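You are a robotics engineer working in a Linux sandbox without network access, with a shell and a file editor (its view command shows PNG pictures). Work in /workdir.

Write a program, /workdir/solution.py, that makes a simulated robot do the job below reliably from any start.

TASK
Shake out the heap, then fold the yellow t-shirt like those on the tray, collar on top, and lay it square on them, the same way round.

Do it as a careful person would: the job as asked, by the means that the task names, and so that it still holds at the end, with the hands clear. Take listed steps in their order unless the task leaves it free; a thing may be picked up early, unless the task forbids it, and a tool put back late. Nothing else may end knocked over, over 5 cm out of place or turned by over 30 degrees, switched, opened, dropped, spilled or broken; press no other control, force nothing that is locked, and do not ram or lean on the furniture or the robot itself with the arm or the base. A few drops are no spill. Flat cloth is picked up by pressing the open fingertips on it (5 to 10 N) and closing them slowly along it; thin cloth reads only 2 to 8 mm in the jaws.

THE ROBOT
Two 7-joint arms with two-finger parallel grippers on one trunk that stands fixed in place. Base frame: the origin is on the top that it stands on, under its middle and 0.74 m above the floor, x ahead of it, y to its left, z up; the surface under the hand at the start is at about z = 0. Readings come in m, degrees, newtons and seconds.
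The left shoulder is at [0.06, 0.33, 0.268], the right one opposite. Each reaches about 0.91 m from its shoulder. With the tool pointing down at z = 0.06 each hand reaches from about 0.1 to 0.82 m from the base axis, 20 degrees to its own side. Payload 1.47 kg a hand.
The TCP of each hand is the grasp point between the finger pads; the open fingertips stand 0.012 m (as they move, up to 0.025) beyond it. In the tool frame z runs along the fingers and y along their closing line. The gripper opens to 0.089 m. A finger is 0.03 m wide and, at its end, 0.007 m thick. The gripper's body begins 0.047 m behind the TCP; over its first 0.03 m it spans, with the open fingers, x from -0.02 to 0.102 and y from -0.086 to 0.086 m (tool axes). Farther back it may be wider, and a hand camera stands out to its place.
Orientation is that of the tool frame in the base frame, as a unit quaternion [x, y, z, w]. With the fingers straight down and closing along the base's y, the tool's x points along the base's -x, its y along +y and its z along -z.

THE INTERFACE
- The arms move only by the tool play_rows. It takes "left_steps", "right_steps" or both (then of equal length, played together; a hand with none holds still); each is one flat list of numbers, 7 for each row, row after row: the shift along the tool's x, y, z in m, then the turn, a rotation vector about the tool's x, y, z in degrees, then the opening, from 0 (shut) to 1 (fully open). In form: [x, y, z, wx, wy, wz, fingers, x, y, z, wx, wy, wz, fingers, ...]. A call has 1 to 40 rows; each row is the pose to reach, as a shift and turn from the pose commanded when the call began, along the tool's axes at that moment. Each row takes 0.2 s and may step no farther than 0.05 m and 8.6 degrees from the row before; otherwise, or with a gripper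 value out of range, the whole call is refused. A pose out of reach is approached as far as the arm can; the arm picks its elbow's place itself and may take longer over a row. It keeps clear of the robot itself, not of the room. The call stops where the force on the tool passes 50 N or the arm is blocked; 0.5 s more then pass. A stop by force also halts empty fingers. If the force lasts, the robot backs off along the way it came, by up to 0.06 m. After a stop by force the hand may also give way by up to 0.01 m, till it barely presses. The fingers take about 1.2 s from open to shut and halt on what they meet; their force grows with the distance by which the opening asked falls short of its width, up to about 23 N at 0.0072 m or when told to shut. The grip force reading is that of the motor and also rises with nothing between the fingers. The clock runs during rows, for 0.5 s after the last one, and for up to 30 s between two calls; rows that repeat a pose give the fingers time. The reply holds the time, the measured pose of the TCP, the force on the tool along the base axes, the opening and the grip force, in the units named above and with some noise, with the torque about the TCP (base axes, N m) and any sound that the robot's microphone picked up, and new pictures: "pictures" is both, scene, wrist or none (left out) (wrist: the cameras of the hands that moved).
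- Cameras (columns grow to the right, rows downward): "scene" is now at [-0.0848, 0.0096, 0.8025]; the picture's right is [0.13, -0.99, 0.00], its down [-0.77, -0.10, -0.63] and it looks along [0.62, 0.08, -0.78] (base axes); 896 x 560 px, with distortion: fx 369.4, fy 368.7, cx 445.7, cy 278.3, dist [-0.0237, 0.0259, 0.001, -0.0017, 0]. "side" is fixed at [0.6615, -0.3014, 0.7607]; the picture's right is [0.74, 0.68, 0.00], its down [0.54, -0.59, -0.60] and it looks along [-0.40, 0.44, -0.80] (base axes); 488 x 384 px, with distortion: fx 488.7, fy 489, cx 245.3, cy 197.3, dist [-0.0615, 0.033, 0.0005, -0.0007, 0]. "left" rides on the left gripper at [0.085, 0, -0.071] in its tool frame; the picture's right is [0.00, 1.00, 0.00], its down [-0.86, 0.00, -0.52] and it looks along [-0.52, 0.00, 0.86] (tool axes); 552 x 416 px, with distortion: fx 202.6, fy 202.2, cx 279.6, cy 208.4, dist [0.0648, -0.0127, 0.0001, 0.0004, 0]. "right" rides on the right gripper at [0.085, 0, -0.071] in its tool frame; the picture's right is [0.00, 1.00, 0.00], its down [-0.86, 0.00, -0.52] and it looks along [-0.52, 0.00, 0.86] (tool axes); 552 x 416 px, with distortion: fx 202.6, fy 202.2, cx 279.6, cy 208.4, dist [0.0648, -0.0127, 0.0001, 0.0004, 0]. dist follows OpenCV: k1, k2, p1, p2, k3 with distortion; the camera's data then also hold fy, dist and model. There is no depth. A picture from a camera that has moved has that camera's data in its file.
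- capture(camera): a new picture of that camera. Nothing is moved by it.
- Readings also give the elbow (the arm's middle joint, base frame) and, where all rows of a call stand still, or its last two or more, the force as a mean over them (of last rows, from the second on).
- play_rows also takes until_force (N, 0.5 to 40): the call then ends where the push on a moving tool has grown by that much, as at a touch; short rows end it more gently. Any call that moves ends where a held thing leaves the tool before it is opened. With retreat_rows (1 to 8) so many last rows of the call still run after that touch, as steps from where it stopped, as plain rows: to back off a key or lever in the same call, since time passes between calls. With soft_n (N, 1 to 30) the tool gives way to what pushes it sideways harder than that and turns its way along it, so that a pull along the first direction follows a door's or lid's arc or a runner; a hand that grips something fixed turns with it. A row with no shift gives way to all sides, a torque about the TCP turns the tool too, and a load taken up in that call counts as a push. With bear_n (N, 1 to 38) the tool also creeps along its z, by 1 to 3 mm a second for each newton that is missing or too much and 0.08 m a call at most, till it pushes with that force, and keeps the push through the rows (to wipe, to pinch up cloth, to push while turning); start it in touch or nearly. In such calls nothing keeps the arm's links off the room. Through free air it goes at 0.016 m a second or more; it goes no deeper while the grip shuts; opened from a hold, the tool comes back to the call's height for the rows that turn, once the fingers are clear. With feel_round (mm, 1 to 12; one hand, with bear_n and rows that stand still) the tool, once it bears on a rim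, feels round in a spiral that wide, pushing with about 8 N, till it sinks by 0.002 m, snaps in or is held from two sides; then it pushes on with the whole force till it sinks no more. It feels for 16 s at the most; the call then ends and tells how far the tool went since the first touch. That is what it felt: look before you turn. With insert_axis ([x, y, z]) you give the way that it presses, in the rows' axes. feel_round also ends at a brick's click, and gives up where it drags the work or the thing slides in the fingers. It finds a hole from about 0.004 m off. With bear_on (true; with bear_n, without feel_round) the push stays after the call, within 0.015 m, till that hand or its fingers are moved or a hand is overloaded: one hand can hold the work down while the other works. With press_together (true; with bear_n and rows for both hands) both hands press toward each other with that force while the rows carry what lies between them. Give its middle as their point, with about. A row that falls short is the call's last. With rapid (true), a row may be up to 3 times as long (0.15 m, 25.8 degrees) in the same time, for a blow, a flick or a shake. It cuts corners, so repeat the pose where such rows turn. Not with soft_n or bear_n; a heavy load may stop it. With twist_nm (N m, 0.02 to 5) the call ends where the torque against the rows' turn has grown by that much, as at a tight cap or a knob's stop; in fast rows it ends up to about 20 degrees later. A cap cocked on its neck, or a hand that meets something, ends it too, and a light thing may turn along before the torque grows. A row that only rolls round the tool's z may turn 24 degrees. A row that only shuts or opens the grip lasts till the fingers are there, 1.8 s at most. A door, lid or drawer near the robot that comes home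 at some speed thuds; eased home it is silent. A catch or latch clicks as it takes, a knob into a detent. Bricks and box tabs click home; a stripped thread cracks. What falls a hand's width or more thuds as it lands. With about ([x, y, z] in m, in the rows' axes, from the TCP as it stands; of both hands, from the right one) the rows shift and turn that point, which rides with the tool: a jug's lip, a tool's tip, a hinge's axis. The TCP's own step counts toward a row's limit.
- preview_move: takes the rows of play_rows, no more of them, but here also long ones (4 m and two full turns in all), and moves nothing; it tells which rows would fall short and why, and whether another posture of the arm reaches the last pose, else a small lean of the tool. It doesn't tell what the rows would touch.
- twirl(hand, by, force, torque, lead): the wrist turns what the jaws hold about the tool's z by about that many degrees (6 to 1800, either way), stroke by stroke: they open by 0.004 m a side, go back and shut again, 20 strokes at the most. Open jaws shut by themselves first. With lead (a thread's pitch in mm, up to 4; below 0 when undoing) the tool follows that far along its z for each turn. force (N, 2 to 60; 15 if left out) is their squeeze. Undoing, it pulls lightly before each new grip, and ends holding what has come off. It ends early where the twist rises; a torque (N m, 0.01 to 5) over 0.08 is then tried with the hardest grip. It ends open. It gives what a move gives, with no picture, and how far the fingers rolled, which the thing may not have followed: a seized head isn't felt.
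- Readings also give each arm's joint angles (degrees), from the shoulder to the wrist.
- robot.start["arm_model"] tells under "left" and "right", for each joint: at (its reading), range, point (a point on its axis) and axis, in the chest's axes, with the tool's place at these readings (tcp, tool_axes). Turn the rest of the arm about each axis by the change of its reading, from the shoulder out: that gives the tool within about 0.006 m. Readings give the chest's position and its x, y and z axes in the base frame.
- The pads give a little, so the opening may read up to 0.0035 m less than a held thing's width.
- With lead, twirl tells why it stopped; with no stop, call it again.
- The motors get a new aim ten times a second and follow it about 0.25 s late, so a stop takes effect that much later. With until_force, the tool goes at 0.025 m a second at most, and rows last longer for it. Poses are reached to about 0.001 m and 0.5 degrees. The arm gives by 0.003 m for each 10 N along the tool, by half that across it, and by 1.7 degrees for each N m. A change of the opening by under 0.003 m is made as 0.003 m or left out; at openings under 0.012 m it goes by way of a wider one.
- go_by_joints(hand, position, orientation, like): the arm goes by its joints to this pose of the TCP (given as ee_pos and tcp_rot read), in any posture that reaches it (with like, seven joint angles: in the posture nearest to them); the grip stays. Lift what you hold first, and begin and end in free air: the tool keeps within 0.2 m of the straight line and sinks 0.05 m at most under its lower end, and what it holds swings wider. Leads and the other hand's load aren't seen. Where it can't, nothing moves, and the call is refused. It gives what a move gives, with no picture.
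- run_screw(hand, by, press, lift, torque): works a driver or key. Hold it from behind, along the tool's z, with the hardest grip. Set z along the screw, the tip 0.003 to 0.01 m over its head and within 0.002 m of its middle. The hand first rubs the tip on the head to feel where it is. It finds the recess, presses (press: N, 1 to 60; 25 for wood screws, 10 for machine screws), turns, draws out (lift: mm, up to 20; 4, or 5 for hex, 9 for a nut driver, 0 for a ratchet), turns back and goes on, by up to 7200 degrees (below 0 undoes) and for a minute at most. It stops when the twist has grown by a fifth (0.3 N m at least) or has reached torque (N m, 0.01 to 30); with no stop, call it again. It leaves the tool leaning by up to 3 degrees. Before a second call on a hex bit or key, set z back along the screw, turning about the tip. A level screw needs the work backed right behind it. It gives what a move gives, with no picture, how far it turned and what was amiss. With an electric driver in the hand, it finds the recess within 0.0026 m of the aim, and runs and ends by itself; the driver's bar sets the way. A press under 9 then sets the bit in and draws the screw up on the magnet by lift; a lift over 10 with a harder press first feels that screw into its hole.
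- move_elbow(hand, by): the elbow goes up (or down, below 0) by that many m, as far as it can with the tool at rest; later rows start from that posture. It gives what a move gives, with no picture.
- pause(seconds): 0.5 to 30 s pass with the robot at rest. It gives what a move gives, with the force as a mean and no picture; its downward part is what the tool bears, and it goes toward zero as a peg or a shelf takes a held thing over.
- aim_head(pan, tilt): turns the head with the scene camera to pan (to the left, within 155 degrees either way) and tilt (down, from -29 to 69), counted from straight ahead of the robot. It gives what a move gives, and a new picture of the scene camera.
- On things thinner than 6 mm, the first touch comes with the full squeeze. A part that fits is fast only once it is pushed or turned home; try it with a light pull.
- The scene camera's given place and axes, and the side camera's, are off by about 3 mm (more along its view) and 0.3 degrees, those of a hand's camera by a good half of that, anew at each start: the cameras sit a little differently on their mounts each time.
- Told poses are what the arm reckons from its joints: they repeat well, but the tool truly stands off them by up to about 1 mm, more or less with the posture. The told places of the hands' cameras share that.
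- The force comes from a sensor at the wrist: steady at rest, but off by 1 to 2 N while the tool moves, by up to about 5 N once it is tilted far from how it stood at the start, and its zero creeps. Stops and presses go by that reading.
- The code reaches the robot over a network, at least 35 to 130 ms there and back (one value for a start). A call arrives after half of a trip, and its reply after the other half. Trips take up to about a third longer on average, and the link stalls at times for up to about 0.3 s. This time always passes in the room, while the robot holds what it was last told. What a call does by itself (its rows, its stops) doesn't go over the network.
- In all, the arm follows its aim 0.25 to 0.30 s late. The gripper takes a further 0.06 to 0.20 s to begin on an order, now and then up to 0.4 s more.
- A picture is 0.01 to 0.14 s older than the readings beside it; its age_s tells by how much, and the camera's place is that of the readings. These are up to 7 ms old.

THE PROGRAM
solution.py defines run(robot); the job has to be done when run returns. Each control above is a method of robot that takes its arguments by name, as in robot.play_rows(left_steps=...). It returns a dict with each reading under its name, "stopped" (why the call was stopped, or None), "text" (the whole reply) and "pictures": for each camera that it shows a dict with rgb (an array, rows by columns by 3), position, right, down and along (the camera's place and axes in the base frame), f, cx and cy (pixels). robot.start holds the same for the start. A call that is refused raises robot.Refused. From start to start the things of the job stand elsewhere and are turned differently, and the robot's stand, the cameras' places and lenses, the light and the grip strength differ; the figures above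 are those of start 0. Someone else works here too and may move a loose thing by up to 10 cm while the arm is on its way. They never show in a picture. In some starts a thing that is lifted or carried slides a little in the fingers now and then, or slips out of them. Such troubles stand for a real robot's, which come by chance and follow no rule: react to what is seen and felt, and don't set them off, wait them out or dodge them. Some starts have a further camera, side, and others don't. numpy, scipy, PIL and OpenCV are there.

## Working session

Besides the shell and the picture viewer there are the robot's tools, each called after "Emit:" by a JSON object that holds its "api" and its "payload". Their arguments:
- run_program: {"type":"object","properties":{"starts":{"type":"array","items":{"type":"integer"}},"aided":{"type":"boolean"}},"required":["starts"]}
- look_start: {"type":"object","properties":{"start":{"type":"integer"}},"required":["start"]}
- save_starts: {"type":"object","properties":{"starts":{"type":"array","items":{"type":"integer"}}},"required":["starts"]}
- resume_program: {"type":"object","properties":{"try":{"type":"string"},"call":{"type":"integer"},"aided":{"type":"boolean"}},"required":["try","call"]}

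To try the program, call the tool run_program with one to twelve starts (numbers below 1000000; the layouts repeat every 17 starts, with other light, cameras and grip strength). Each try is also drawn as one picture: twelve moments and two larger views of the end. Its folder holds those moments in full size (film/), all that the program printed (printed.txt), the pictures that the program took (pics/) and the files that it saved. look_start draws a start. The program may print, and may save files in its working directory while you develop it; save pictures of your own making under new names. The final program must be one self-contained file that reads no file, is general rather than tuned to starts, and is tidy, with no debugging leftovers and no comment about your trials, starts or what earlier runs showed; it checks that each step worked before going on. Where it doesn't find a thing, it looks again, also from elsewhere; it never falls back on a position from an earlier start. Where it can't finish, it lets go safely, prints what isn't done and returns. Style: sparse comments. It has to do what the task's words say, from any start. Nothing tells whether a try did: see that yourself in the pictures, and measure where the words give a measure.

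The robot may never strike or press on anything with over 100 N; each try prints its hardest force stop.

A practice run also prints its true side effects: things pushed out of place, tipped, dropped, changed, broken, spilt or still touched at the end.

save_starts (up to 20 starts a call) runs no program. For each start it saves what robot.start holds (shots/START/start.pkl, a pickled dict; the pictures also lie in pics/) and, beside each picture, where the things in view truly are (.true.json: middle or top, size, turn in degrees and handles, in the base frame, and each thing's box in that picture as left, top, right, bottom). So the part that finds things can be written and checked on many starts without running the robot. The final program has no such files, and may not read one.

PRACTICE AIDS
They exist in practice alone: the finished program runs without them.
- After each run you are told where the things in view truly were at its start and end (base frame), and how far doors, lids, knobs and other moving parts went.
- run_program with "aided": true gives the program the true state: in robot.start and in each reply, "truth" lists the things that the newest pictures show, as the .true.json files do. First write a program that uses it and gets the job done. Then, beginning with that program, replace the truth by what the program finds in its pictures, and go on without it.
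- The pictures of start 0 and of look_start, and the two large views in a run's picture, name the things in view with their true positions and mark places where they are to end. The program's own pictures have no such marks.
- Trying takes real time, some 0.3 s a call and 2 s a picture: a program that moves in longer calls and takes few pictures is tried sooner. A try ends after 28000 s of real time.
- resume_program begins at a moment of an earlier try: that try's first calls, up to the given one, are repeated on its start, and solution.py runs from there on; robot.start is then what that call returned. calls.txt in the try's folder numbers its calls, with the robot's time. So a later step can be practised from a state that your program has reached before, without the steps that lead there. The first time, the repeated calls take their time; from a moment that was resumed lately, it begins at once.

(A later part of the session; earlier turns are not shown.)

View /workdir/pics/t1.png

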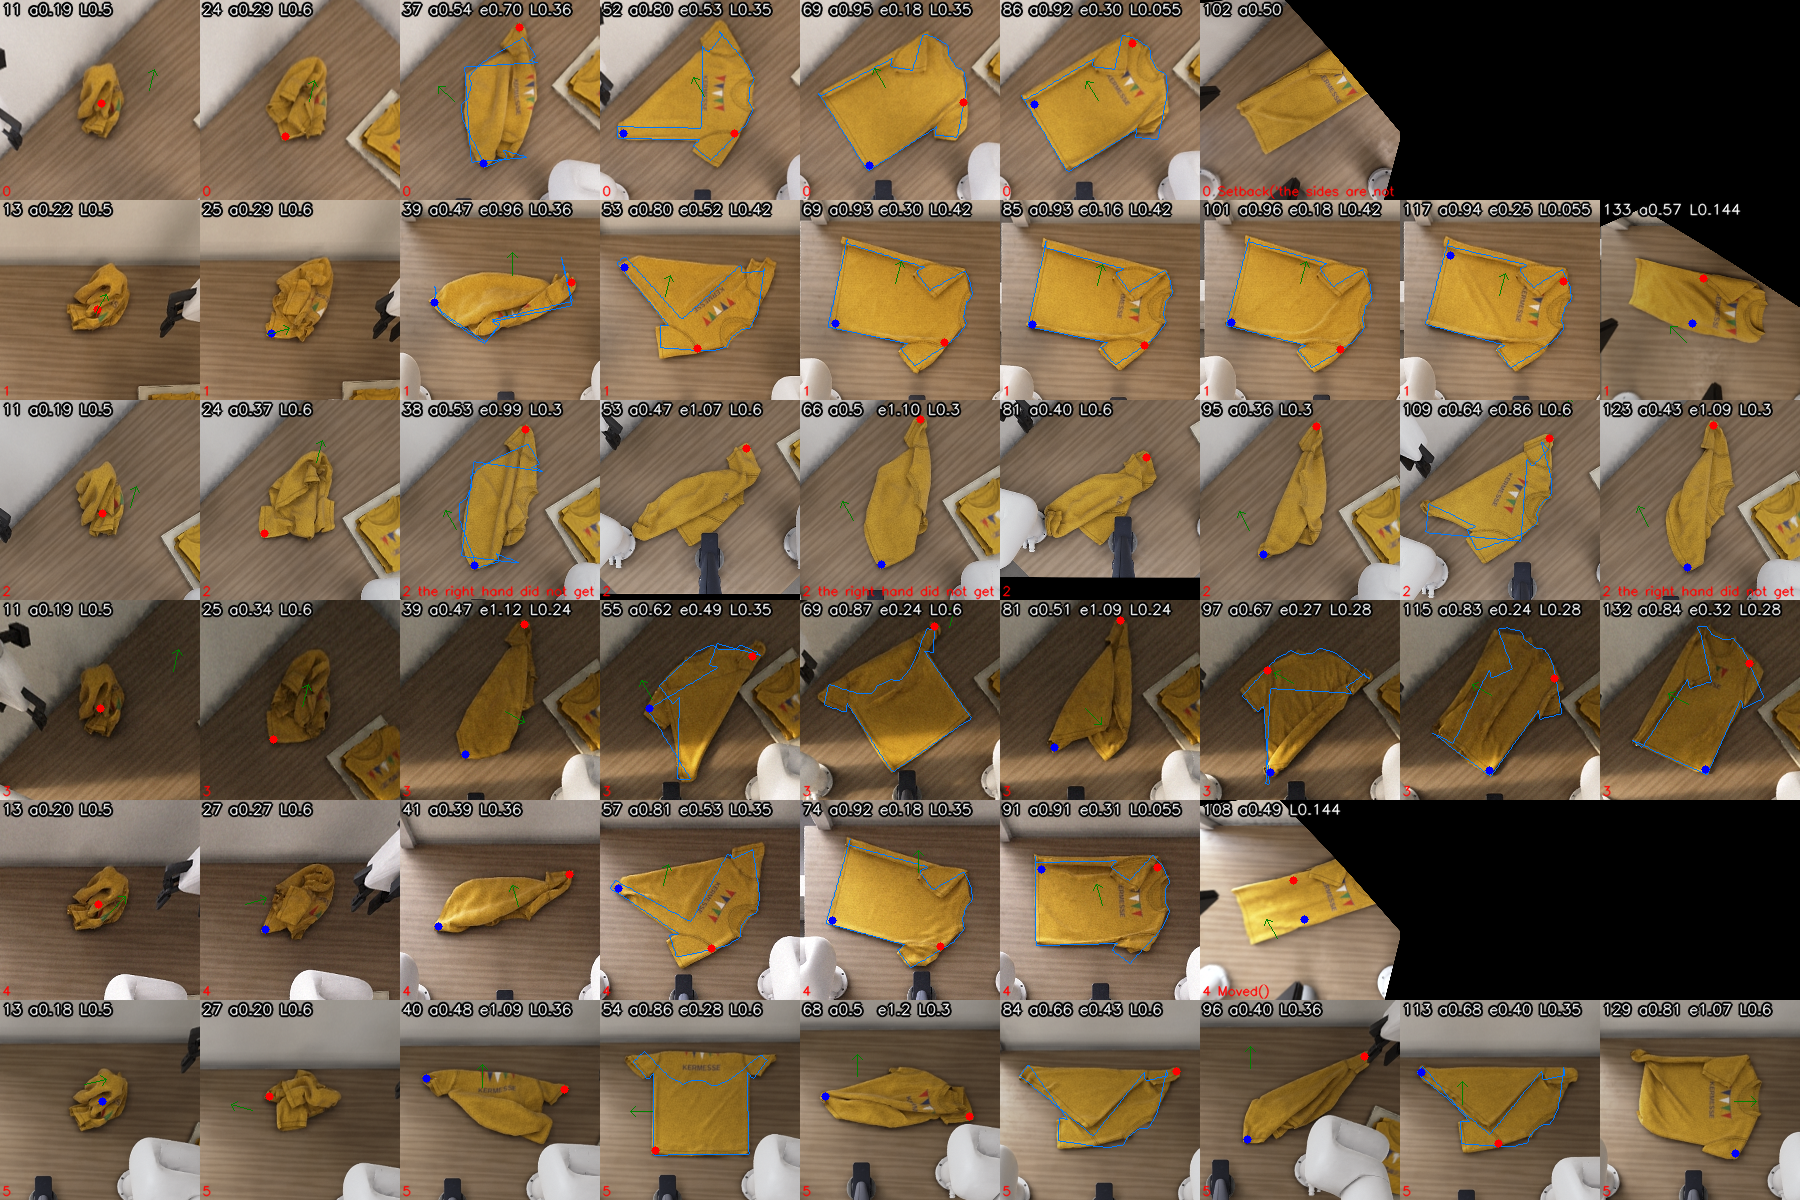

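View /workdir/pics/t.png

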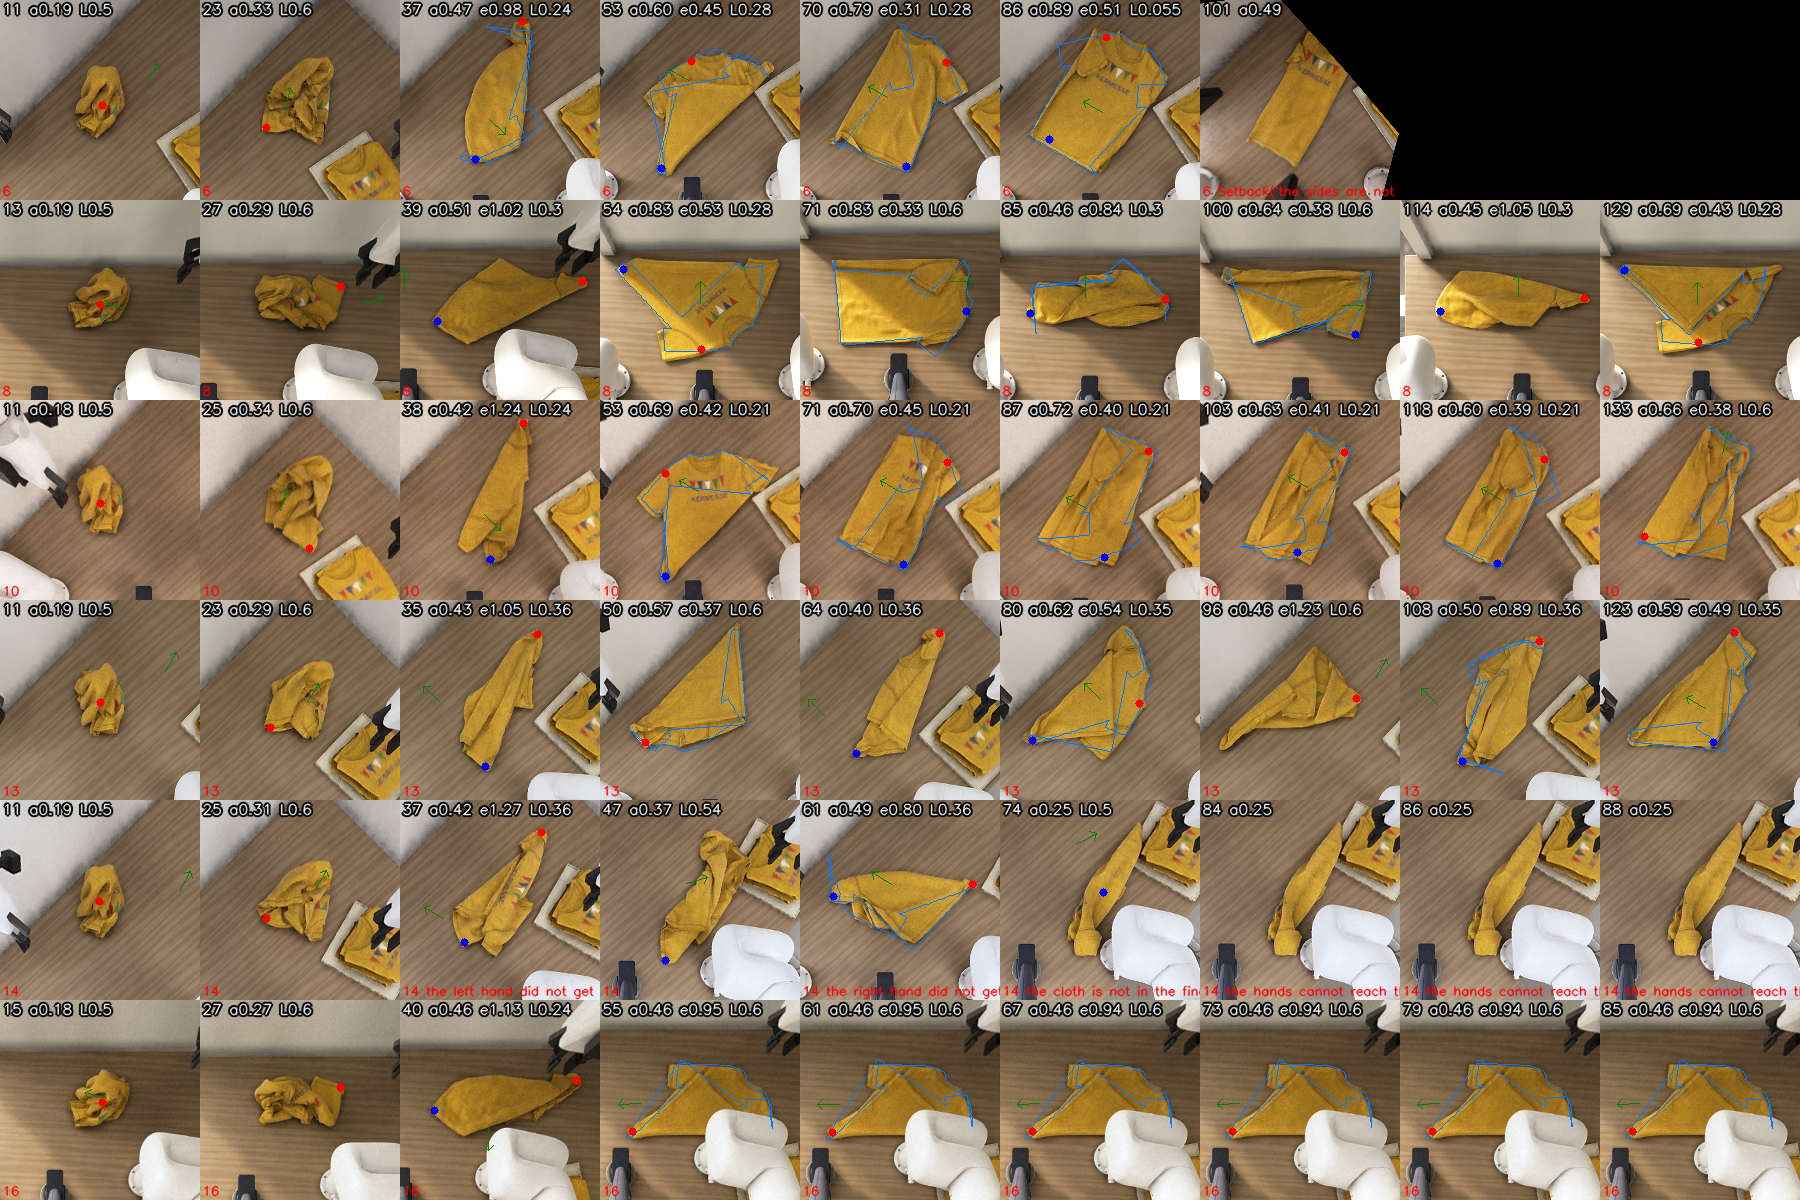

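```bash
cd /workdir && cat mont.py geo.py; sed -n '/^  picture.*/p;/^carry/p;/^oblong/p;/^haul/p;/^tray/p;/^pile/p' runs/021_start1/log.txt | tail -32 | cut -c1-330; ls runs/021_start1/pics/*.png | tail -22 | xargs -n1 basename | tr '\n' ' '; ls runs/020_start103/pics/*.png | xargs -n1 basename | tr '\n' ' '
```

```text
import sys,cv2,numpy as np,glob,os
def mont(files,out='pics/t.png',cols=3,w=600):
    ims=[]
    for f in files:
        im=cv2.imread(f) if isinstance(f,str) else f
        h=int(w*0.7); s=min(w/im.shape[1],h/im.shape[0]); r=cv2.resize(im,None,fx=s,fy=s,interpolation=cv2.INTER_AREA if s<1 else cv2.INTER_CUBIC)
        c=np.zeros((h,w,3),np.uint8); c[:r.shape[0],:r.shape[1]]=r[:h,:w]
        if isinstance(f,str): cv2.putText(c,f.replace('runs/','').replace('pics/','').replace('.png',''),(4,16),0,0.5,(0,0,255),1,cv2.LINE_AA)
        ims.append(c)
    while len(ims)%cols: ims.append(np.zeros_like(ims[0]))
    cv2.imwrite(out,np.vstack([np.hstack(ims[i:i+cols]) for i in range(0,len(ims),cols)]))
if __name__=='__main__':
    mont(sys.argv[3:],cols=int(sys.argv[1]),w=int(sys.argv[2]))
import numpy as np,cv2,pickle,json
def project(p,X):
    X=np.asarray(X,float)
    d=X-np.array(p['position'])
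    z=d@np.array(p['along']); zz=np.maximum(z,1e-3)
    x=d@np.array(p['right'])/zz; y=d@np.array(p['down'])/zz
    k1,k2,p1,p2,k3=p['dist']
    r2=x*x+y*y; r2c=np.minimum(r2,3.5)
    s=1+k1*r2c+k2*r2c**2+k3*r2c**3
    u=x*s+2*p1*x*y+p2*(r2+2*x*x); v=y*s+p1*(r2+2*y*y)+2*p2*x*y
    u=np.where((z>0.01)&(r2<3.5),u*p['f']+p['cx'],-1e4); v=v*p['fy']+p['cy']
    return np.stack([u,v],-1)
def ortho(p,x0=-0.5,x1=1.1,y0=-1.1,y1=0.7,res=0.003,z=0.0):
    xs=np.arange(x1,x0,-res); ys=np.arange(y1,y0,-res)
    X,Y=np.meshgrid(xs,ys,indexing='ij')
    uv=project(p,np.stack([X,Y,np.full_like(X,z)],-1)).astype(np.float32)
    return cv2.remap(p['rgb'],uv[...,0],uv[...,1],cv2.INTER_CUBIC)
def ray(p,uv):
    uv=np.asarray(uv,float).reshape(-1,1,2)
    K=np.array([[p['f'],0,p['cx']],[0,p['fy'],p['cy']],[0,0,1]])
    n=cv2.undistortPointsIter(uv,K,np.array(p['dist'],float),None,None,(3,50,1e-9)).reshape(-1,2)
    return n[:,:1]*np.array(p['right'])+n[:,1:]*np.array(p['down'])+np.array(p['along'])
def onplane(p,uv,z=0):
    r=ray(p,uv); o=np.array(p['position'])
    return o+r*((z-o[2])/r[:,2:3])
def loadpic(path):
    p=json.load(open(path.replace('.png','.json')))
    p['rgb']=cv2.imread(path)[:,:,::-1].copy()
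    return p
  picture scene [('yellow', [[0.558, 0.288, 0.336], [0.57, 0.216, 0.092], [0.437, -0.075, 0.029], [0.434, -0.055, 0.327]], [0.422, -0.176, 0.289], 0.19, 0.4, [0.48, 0.031, 0.249], None)]
  picture left [('yellow', [[0.559, 0.289, 0.002], [0.541, 0.235, 0.002], [0.444, -0.07, 0.001], [0.452, -0.045, 0.01]], [0.396, -0.162, 0.002], 0.53, 0.037, [0.454, 0.043, 0.01], None), ('folded', None, None, None, None, [0.137, -0.548, 0.039], -87.0), ('folded', None, None, None, None, [0.147, -0.541, 0.018], -89.0), ('cream '
oblong [0.459, 0.066, 256.015] size 0.483 0.209 bulge 0.008 filled 0.947 print [0.134, -0.02] 3.899
carry ('left', 'right') from [[0.374, 0.091], [0.537, 0.051]] to [0.363, 0.171, 45.25] travel -0.144 cost 2.5 3.297
  picture scene [('yellow', [[0.559, 0.289, 0.002], [0.541, 0.235, 0.002], [0.444, -0.07, 0.001], [0.452, -0.045, 0.01]], [0.396, -0.162, 0.002], 0.53, 0.037, [0.454, 0.043, 0.01], None)]
  picture scene [('yellow', [[0.304, 0.053, 0.044], [0.239, 0.084, 0.064], [0.205, 0.132, 0.084], [0.262, 0.041, 0.168]], [0.222, 0.032, 0.025], 0.13, 0.281, [0.251, 0.072, 0.164], None)]
  picture left [('yellow', [[0.335, 0.065, 0.003], [0.287, 0.129, 0.014], [0.253, 0.178, 0.015], [0.382, 0.153, 0.018]], [0.267, 0.07, 0.008], 0.33, 0.043, [0.363, 0.18, 0.014], None), ('folded', None, None, None, None, [0.137, -0.548, 0.039], -87.0), ('folded', None, None, None, None, [0.147, -0.541, 0.018], -89.0), ('cream ', 
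oblong [0.354, 0.166, 223.296] size 0.257 0.242 bulge 0.013 filled 0.936 print [0.006, -0.009] -0.296
  picture right [('yellow', [[0.335, 0.065, 0.003], [0.287, 0.129, 0.014], [0.253, 0.178, 0.015], [0.382, 0.153, 0.018]], [0.267, 0.07, 0.008], 0.33, 0.043, [0.363, 0.18, 0.014], None), ('folded', None, None, None, None, [0.137, -0.548, 0.039], -87.0), ('folded', None, None, None, None, [0.147, -0.541, 0.018], -89.0), ('cream ',
tray [0.142, -0.541, 2.359] [0.8960000276565552, 0.5849999785423279, 0.5960000157356262, 0.9639999866485596] bunting [0.14, -0.538, 4.459] 1.1264652
pile [0.138, -0.548, 3.245] 0.221 0.2 [0.003, 0.009] 1.214
haul right 1 [0.142, -0.541, 2.359] [0.485, -0.148, 240.25] 0.369
  picture right [('yellow', [[0.335, 0.065, 0.003], [0.287, 0.129, 0.014], [0.253, 0.178, 0.015], [0.382, 0.153, 0.018]], [0.267, 0.07, 0.008], 0.33, 0.043, [0.363, 0.18, 0.014], None), ('folded', None, None, None, None, [0.137, -0.548, 0.039], -87.0), ('folded', None, None, None, None, [0.147, -0.541, 0.018], -89.0), ('cream ',
  picture right [('yellow', [[0.335, 0.065, 0.003], [0.287, 0.129, 0.014], [0.253, 0.178, 0.015], [0.382, 0.153, 0.018]], [0.267, 0.07, 0.008], 0.33, 0.043, [0.363, 0.18, 0.014], None), ('folded', None, None, None, None, [0.482, -0.142, 0.039], 152.0), ('folded', None, None, None, None, [0.485, -0.153, 0.018], 149.0), ('cream ',
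tray [0.478, -0.147, 240.293] [0.7429999709129333, 0.718999981880188, 0.8790000081062317, 0.3199999928474426] bunting [0.484, -0.147, 242.093] 1.1145754
pile [0.481, -0.138, 241.103] 0.218 0.202 [0.006, 0.007] 0.99
carry ('left', 'right') from [[0.374, 0.31], [0.499, 0.177]] to [0.481, -0.138, 421.103] travel -0.144 cost 0.667 3.494
  picture scene [('yellow', [[0.335, 0.065, 0.003], [0.287, 0.129, 0.014], [0.253, 0.178, 0.015], [0.382, 0.153, 0.018]], [0.267, 0.07, 0.008], 0.33, 0.043, [0.363, 0.18, 0.014], None), ('folded', None, None, None, None, [0.482, -0.142, 0.039], 152.0), ('folded', None, None, None, None, [0.485, -0.153, 0.018], 149.0), ('cream ',
  picture scene [('yellow', [[0.457, -0.276, 0.098], [0.382, -0.235, 0.12], [0.34, -0.21, 0.138], [0.423, -0.293, 0.235]], [0.404, -0.298, 0.079], 0.12, 0.335, [0.403, -0.26, 0.221], None), ('folded', None, None, None, None, [0.482, -0.142, 0.039], 152.0), ('folded', None, None, None, None, [0.485, -0.153, 0.018], 149.0), ('crea
  picture right [('yellow', [[0.476, -0.244, 0.054], [0.411, -0.186, 0.054], [0.363, -0.147, 0.057], [0.513, -0.134, 0.073]], [0.427, -0.251, 0.071], 0.33, 0.087, [0.482, -0.122, 0.06], None), ('folded', None, None, None, None, [0.482, -0.142, 0.039], 152.0), ('folded', None, None, None, None, [0.485, -0.153, 0.018], 149.0), ('c
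tray [0.479, -0.147, 240.484] [0.3109999895095825, 0.6589999794960022, 0.33899998664855957, 0.03700000047683716] bunting [0.465, -0.135, 241.234] 1.1070006
  picture right [('yellow', [[0.476, -0.244, 0.054], [0.411, -0.186, 0.054], [0.363, -0.147, 0.057], [0.513, -0.134, 0.073]], [0.427, -0.251, 0.071], 0.33, 0.087, [0.482, -0.122, 0.06], None), ('folded', None, None, None, None, [0.482, -0.142, 0.039], 152.0), ('folded', None, None, None, None, [0.485, -0.153, 0.018], 149.0), ('c
tray [0.477, -0.147, 240.482] [0.2709999978542328, 0.7310000061988831, 0.2840000092983246, 0.03200000151991844] bunting [0.465, -0.135, 241.282] 1.1100476
  picture right [('yellow', [[0.476, -0.244, 0.054], [0.411, -0.186, 0.054], [0.363, -0.147, 0.057], [0.513, -0.134, 0.073]], [0.427, -0.251, 0.071], 0.33, 0.087, [0.482, -0.122, 0.06], None), ('folded', None, None, None, None, [0.482, -0.142, 0.039], 152.0), ('folded', None, None, None, None, [0.485, -0.153, 0.018], 149.0), ('c
tray [0.477, -0.147, 240.5] [0.2759999930858612, 0.7279999852180481, 0.2840000092983246, 0.03400000184774399] bunting [0.465, -0.135, 241.0] 1.10829
  picture right [('yellow', [[0.476, -0.244, 0.054], [0.411, -0.186, 0.054], [0.363, -0.147, 0.057], [0.513, -0.134, 0.073]], [0.427, -0.251, 0.071], 0.33, 0.087, [0.482, -0.122, 0.06], None), ('folded', None, None, None, None, [0.482, -0.142, 0.039], 152.0), ('folded', None, None, None, None, [0.485, -0.153, 0.018], 149.0), ('c
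tray [0.479, -0.148, 240.025] [0.2770000100135803, 0.6729999780654907, 0.4050000011920929, 0.03200000151991844] bunting [0.46, -0.137, 242.875] 1.1046517
  picture right [('yellow', [[0.476, -0.244, 0.054], [0.411, -0.186, 0.054], [0.363, -0.147, 0.057], [0.513, -0.134, 0.073]], [0.427, -0.251, 0.071], 0.33, 0.087, [0.482, -0.122, 0.06], None), ('folded', None, None, None, None, [0.482, -0.142, 0.039], 152.0), ('folded', None, None, None, None, [0.485, -0.153, 0.018], 149.0), ('c
tray [0.476, -0.146, 240.832] [0.2639999985694885, 0.7089999914169312, 0.2370000034570694, 0.041999999433755875] bunting [0.46, -0.138, 242.632] 1.1082655
  picture right [('yellow', [[0.476, -0.244, 0.054], [0.411, -0.186, 0.054], [0.363, -0.147, 0.057], [0.513, -0.134, 0.073]], [0.427, -0.251, 0.071], 0.33, 0.087, [0.482, -0.122, 0.06], None), ('folded', None, None, None, None, [0.482, -0.142, 0.039], 152.0), ('folded', None, None, None, None, [0.485, -0.153, 0.018], 149.0), ('c
tray [0.478, -0.147, 240.521] [0.2930000126361847, 0.6859999895095825, 0.23899999260902405, 0.035999998450279236] bunting [0.46, -0.138, 242.571] 1.1059641
  picture scene [('yellow', [[0.476, -0.244, 0.054], [0.411, -0.186, 0.054], [0.363, -0.147, 0.057], [0.513, -0.134, 0.073]], [0.427, -0.251, 0.071], 0.33, 0.087, [0.482, -0.122, 0.06], None), ('folded', None, None, None, None, [0.482, -0.142, 0.039], 152.0), ('folded', None, None, None, None, [0.485, -0.153, 0.018], 149.0), ('c
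124_scene.png 127_scene.png 135_scene.png 142_scene.png 145_scene.png 151_scene.png 159_left.png 162_scene.png 166_scene.png 173_left.png 179_right.png 182_right.png 191_right.png 193_scene.png 197_scene.png 203_right.png 205_right.png 207_right.png 209_right.png 211_right.png 214_right.png 217_scene.png 110_side.png 118_right.png 126_scene.png 131_side.png 132_scene.png 133_side.png 135_side.png 142_scene.png 143_side.png 
```

```bash
cd /workdir && R=runs/021_start1/pics; Q=runs/020_start103/pics; python3 mont.py 3 600 $R/159_left.png $R/166_scene.png $R/173_left.png $R/197_scene.png $R/203_right.png $R/217_scene.png $Q/131_side.png $Q/133_side.png $Q/143_side.png; tail -c 1500 runs/020_start103/log.txt
```

```text
w 0.031 [41, -31, -49, 162, -18, 65, -63] 
    l 256.5 [0.287, -0.16, 0.134] [75, -3, -11] F [-0.4, -0.3, 0.0] w 0.031 [46, 12, 18, 118, 6, 42, 134] 
    r 256.5 [0.241, -0.327, 0.135] [75, -23, 7] F [-1.3, 0.1, 0.1] w 0.031 [38, -41, -41, 156, -15, 81, -60] 
  travel 0.8
    l 262.7 [0.267, 0.366, 0.278] [10, 0, 0] F [-0.3, -0.3, -0.1] w 0.031 [21, -59, -18, 146, -15, 92, 21] 
    r 262.7 [0.268, -0.366, 0.28] [-10, 0, 0] F [-1.0, 0.6, -0.3] w 0.031 [5, -55, -9, 146, -7, 90, 10] 
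    l 264.1 [0.268, 0.366, 0.278] [10, 0, 0] F [-0.5, -0.3, 0.0] w 0.031 [-11, -55, 0, 146, 1, 89, 0] 
    r 265.2 [0.268, -0.365, 0.281] [-10, 0, 0] F [-0.9, 0.7, -0.3] w 0.031 [-9, -54, 0, 146, 0, 89, 1] 
[{'name': 'yellow t-shirt', 'centre': [0.353, -0.281, 0.06], 'corners': [[0.219, -0.348, 0.065], [0.431, -0.421, 0.055], [0.485, -0.178, 0.042], [0.287, -0.142, 0.054]], 'top_z': 0.088, 'own_corners': [[0.486, -0.188, 0.047], [0.433, -0.399, 0.04], [0.394, -0.338, 0.055], [0.396, -0.276, 0.059]], 'lies_open': 0.32, 'neck': [0.467, -0.325, 0.05]}, {'name': 'folded yellow t-shirt', 'centre': [0.356, -0.273, 0.039], 'size': [0.215, 0.244, 0.021], 'yaw': -103.0, 'tilt': 0, 'foot_top_z': [0.029, 0.049]}, {'name': 'folded yellow t-shirt', 'centre': [0.366, -0.276, 0.018], 'size': [0.215, 0.244, 0.021], 'yaw': -106.0, 'tilt': 0, 'foot_top_z': [0.006, 0.03]}, {'name': 'cream parts tray', 'centre': [0.362, -0.272, 0.006], 'size': [0.245, 0.3, 0.011], 'yaw': -104.0, 'tilt': 0, 'foot_top_z': [0.0, 0.011]}]
```

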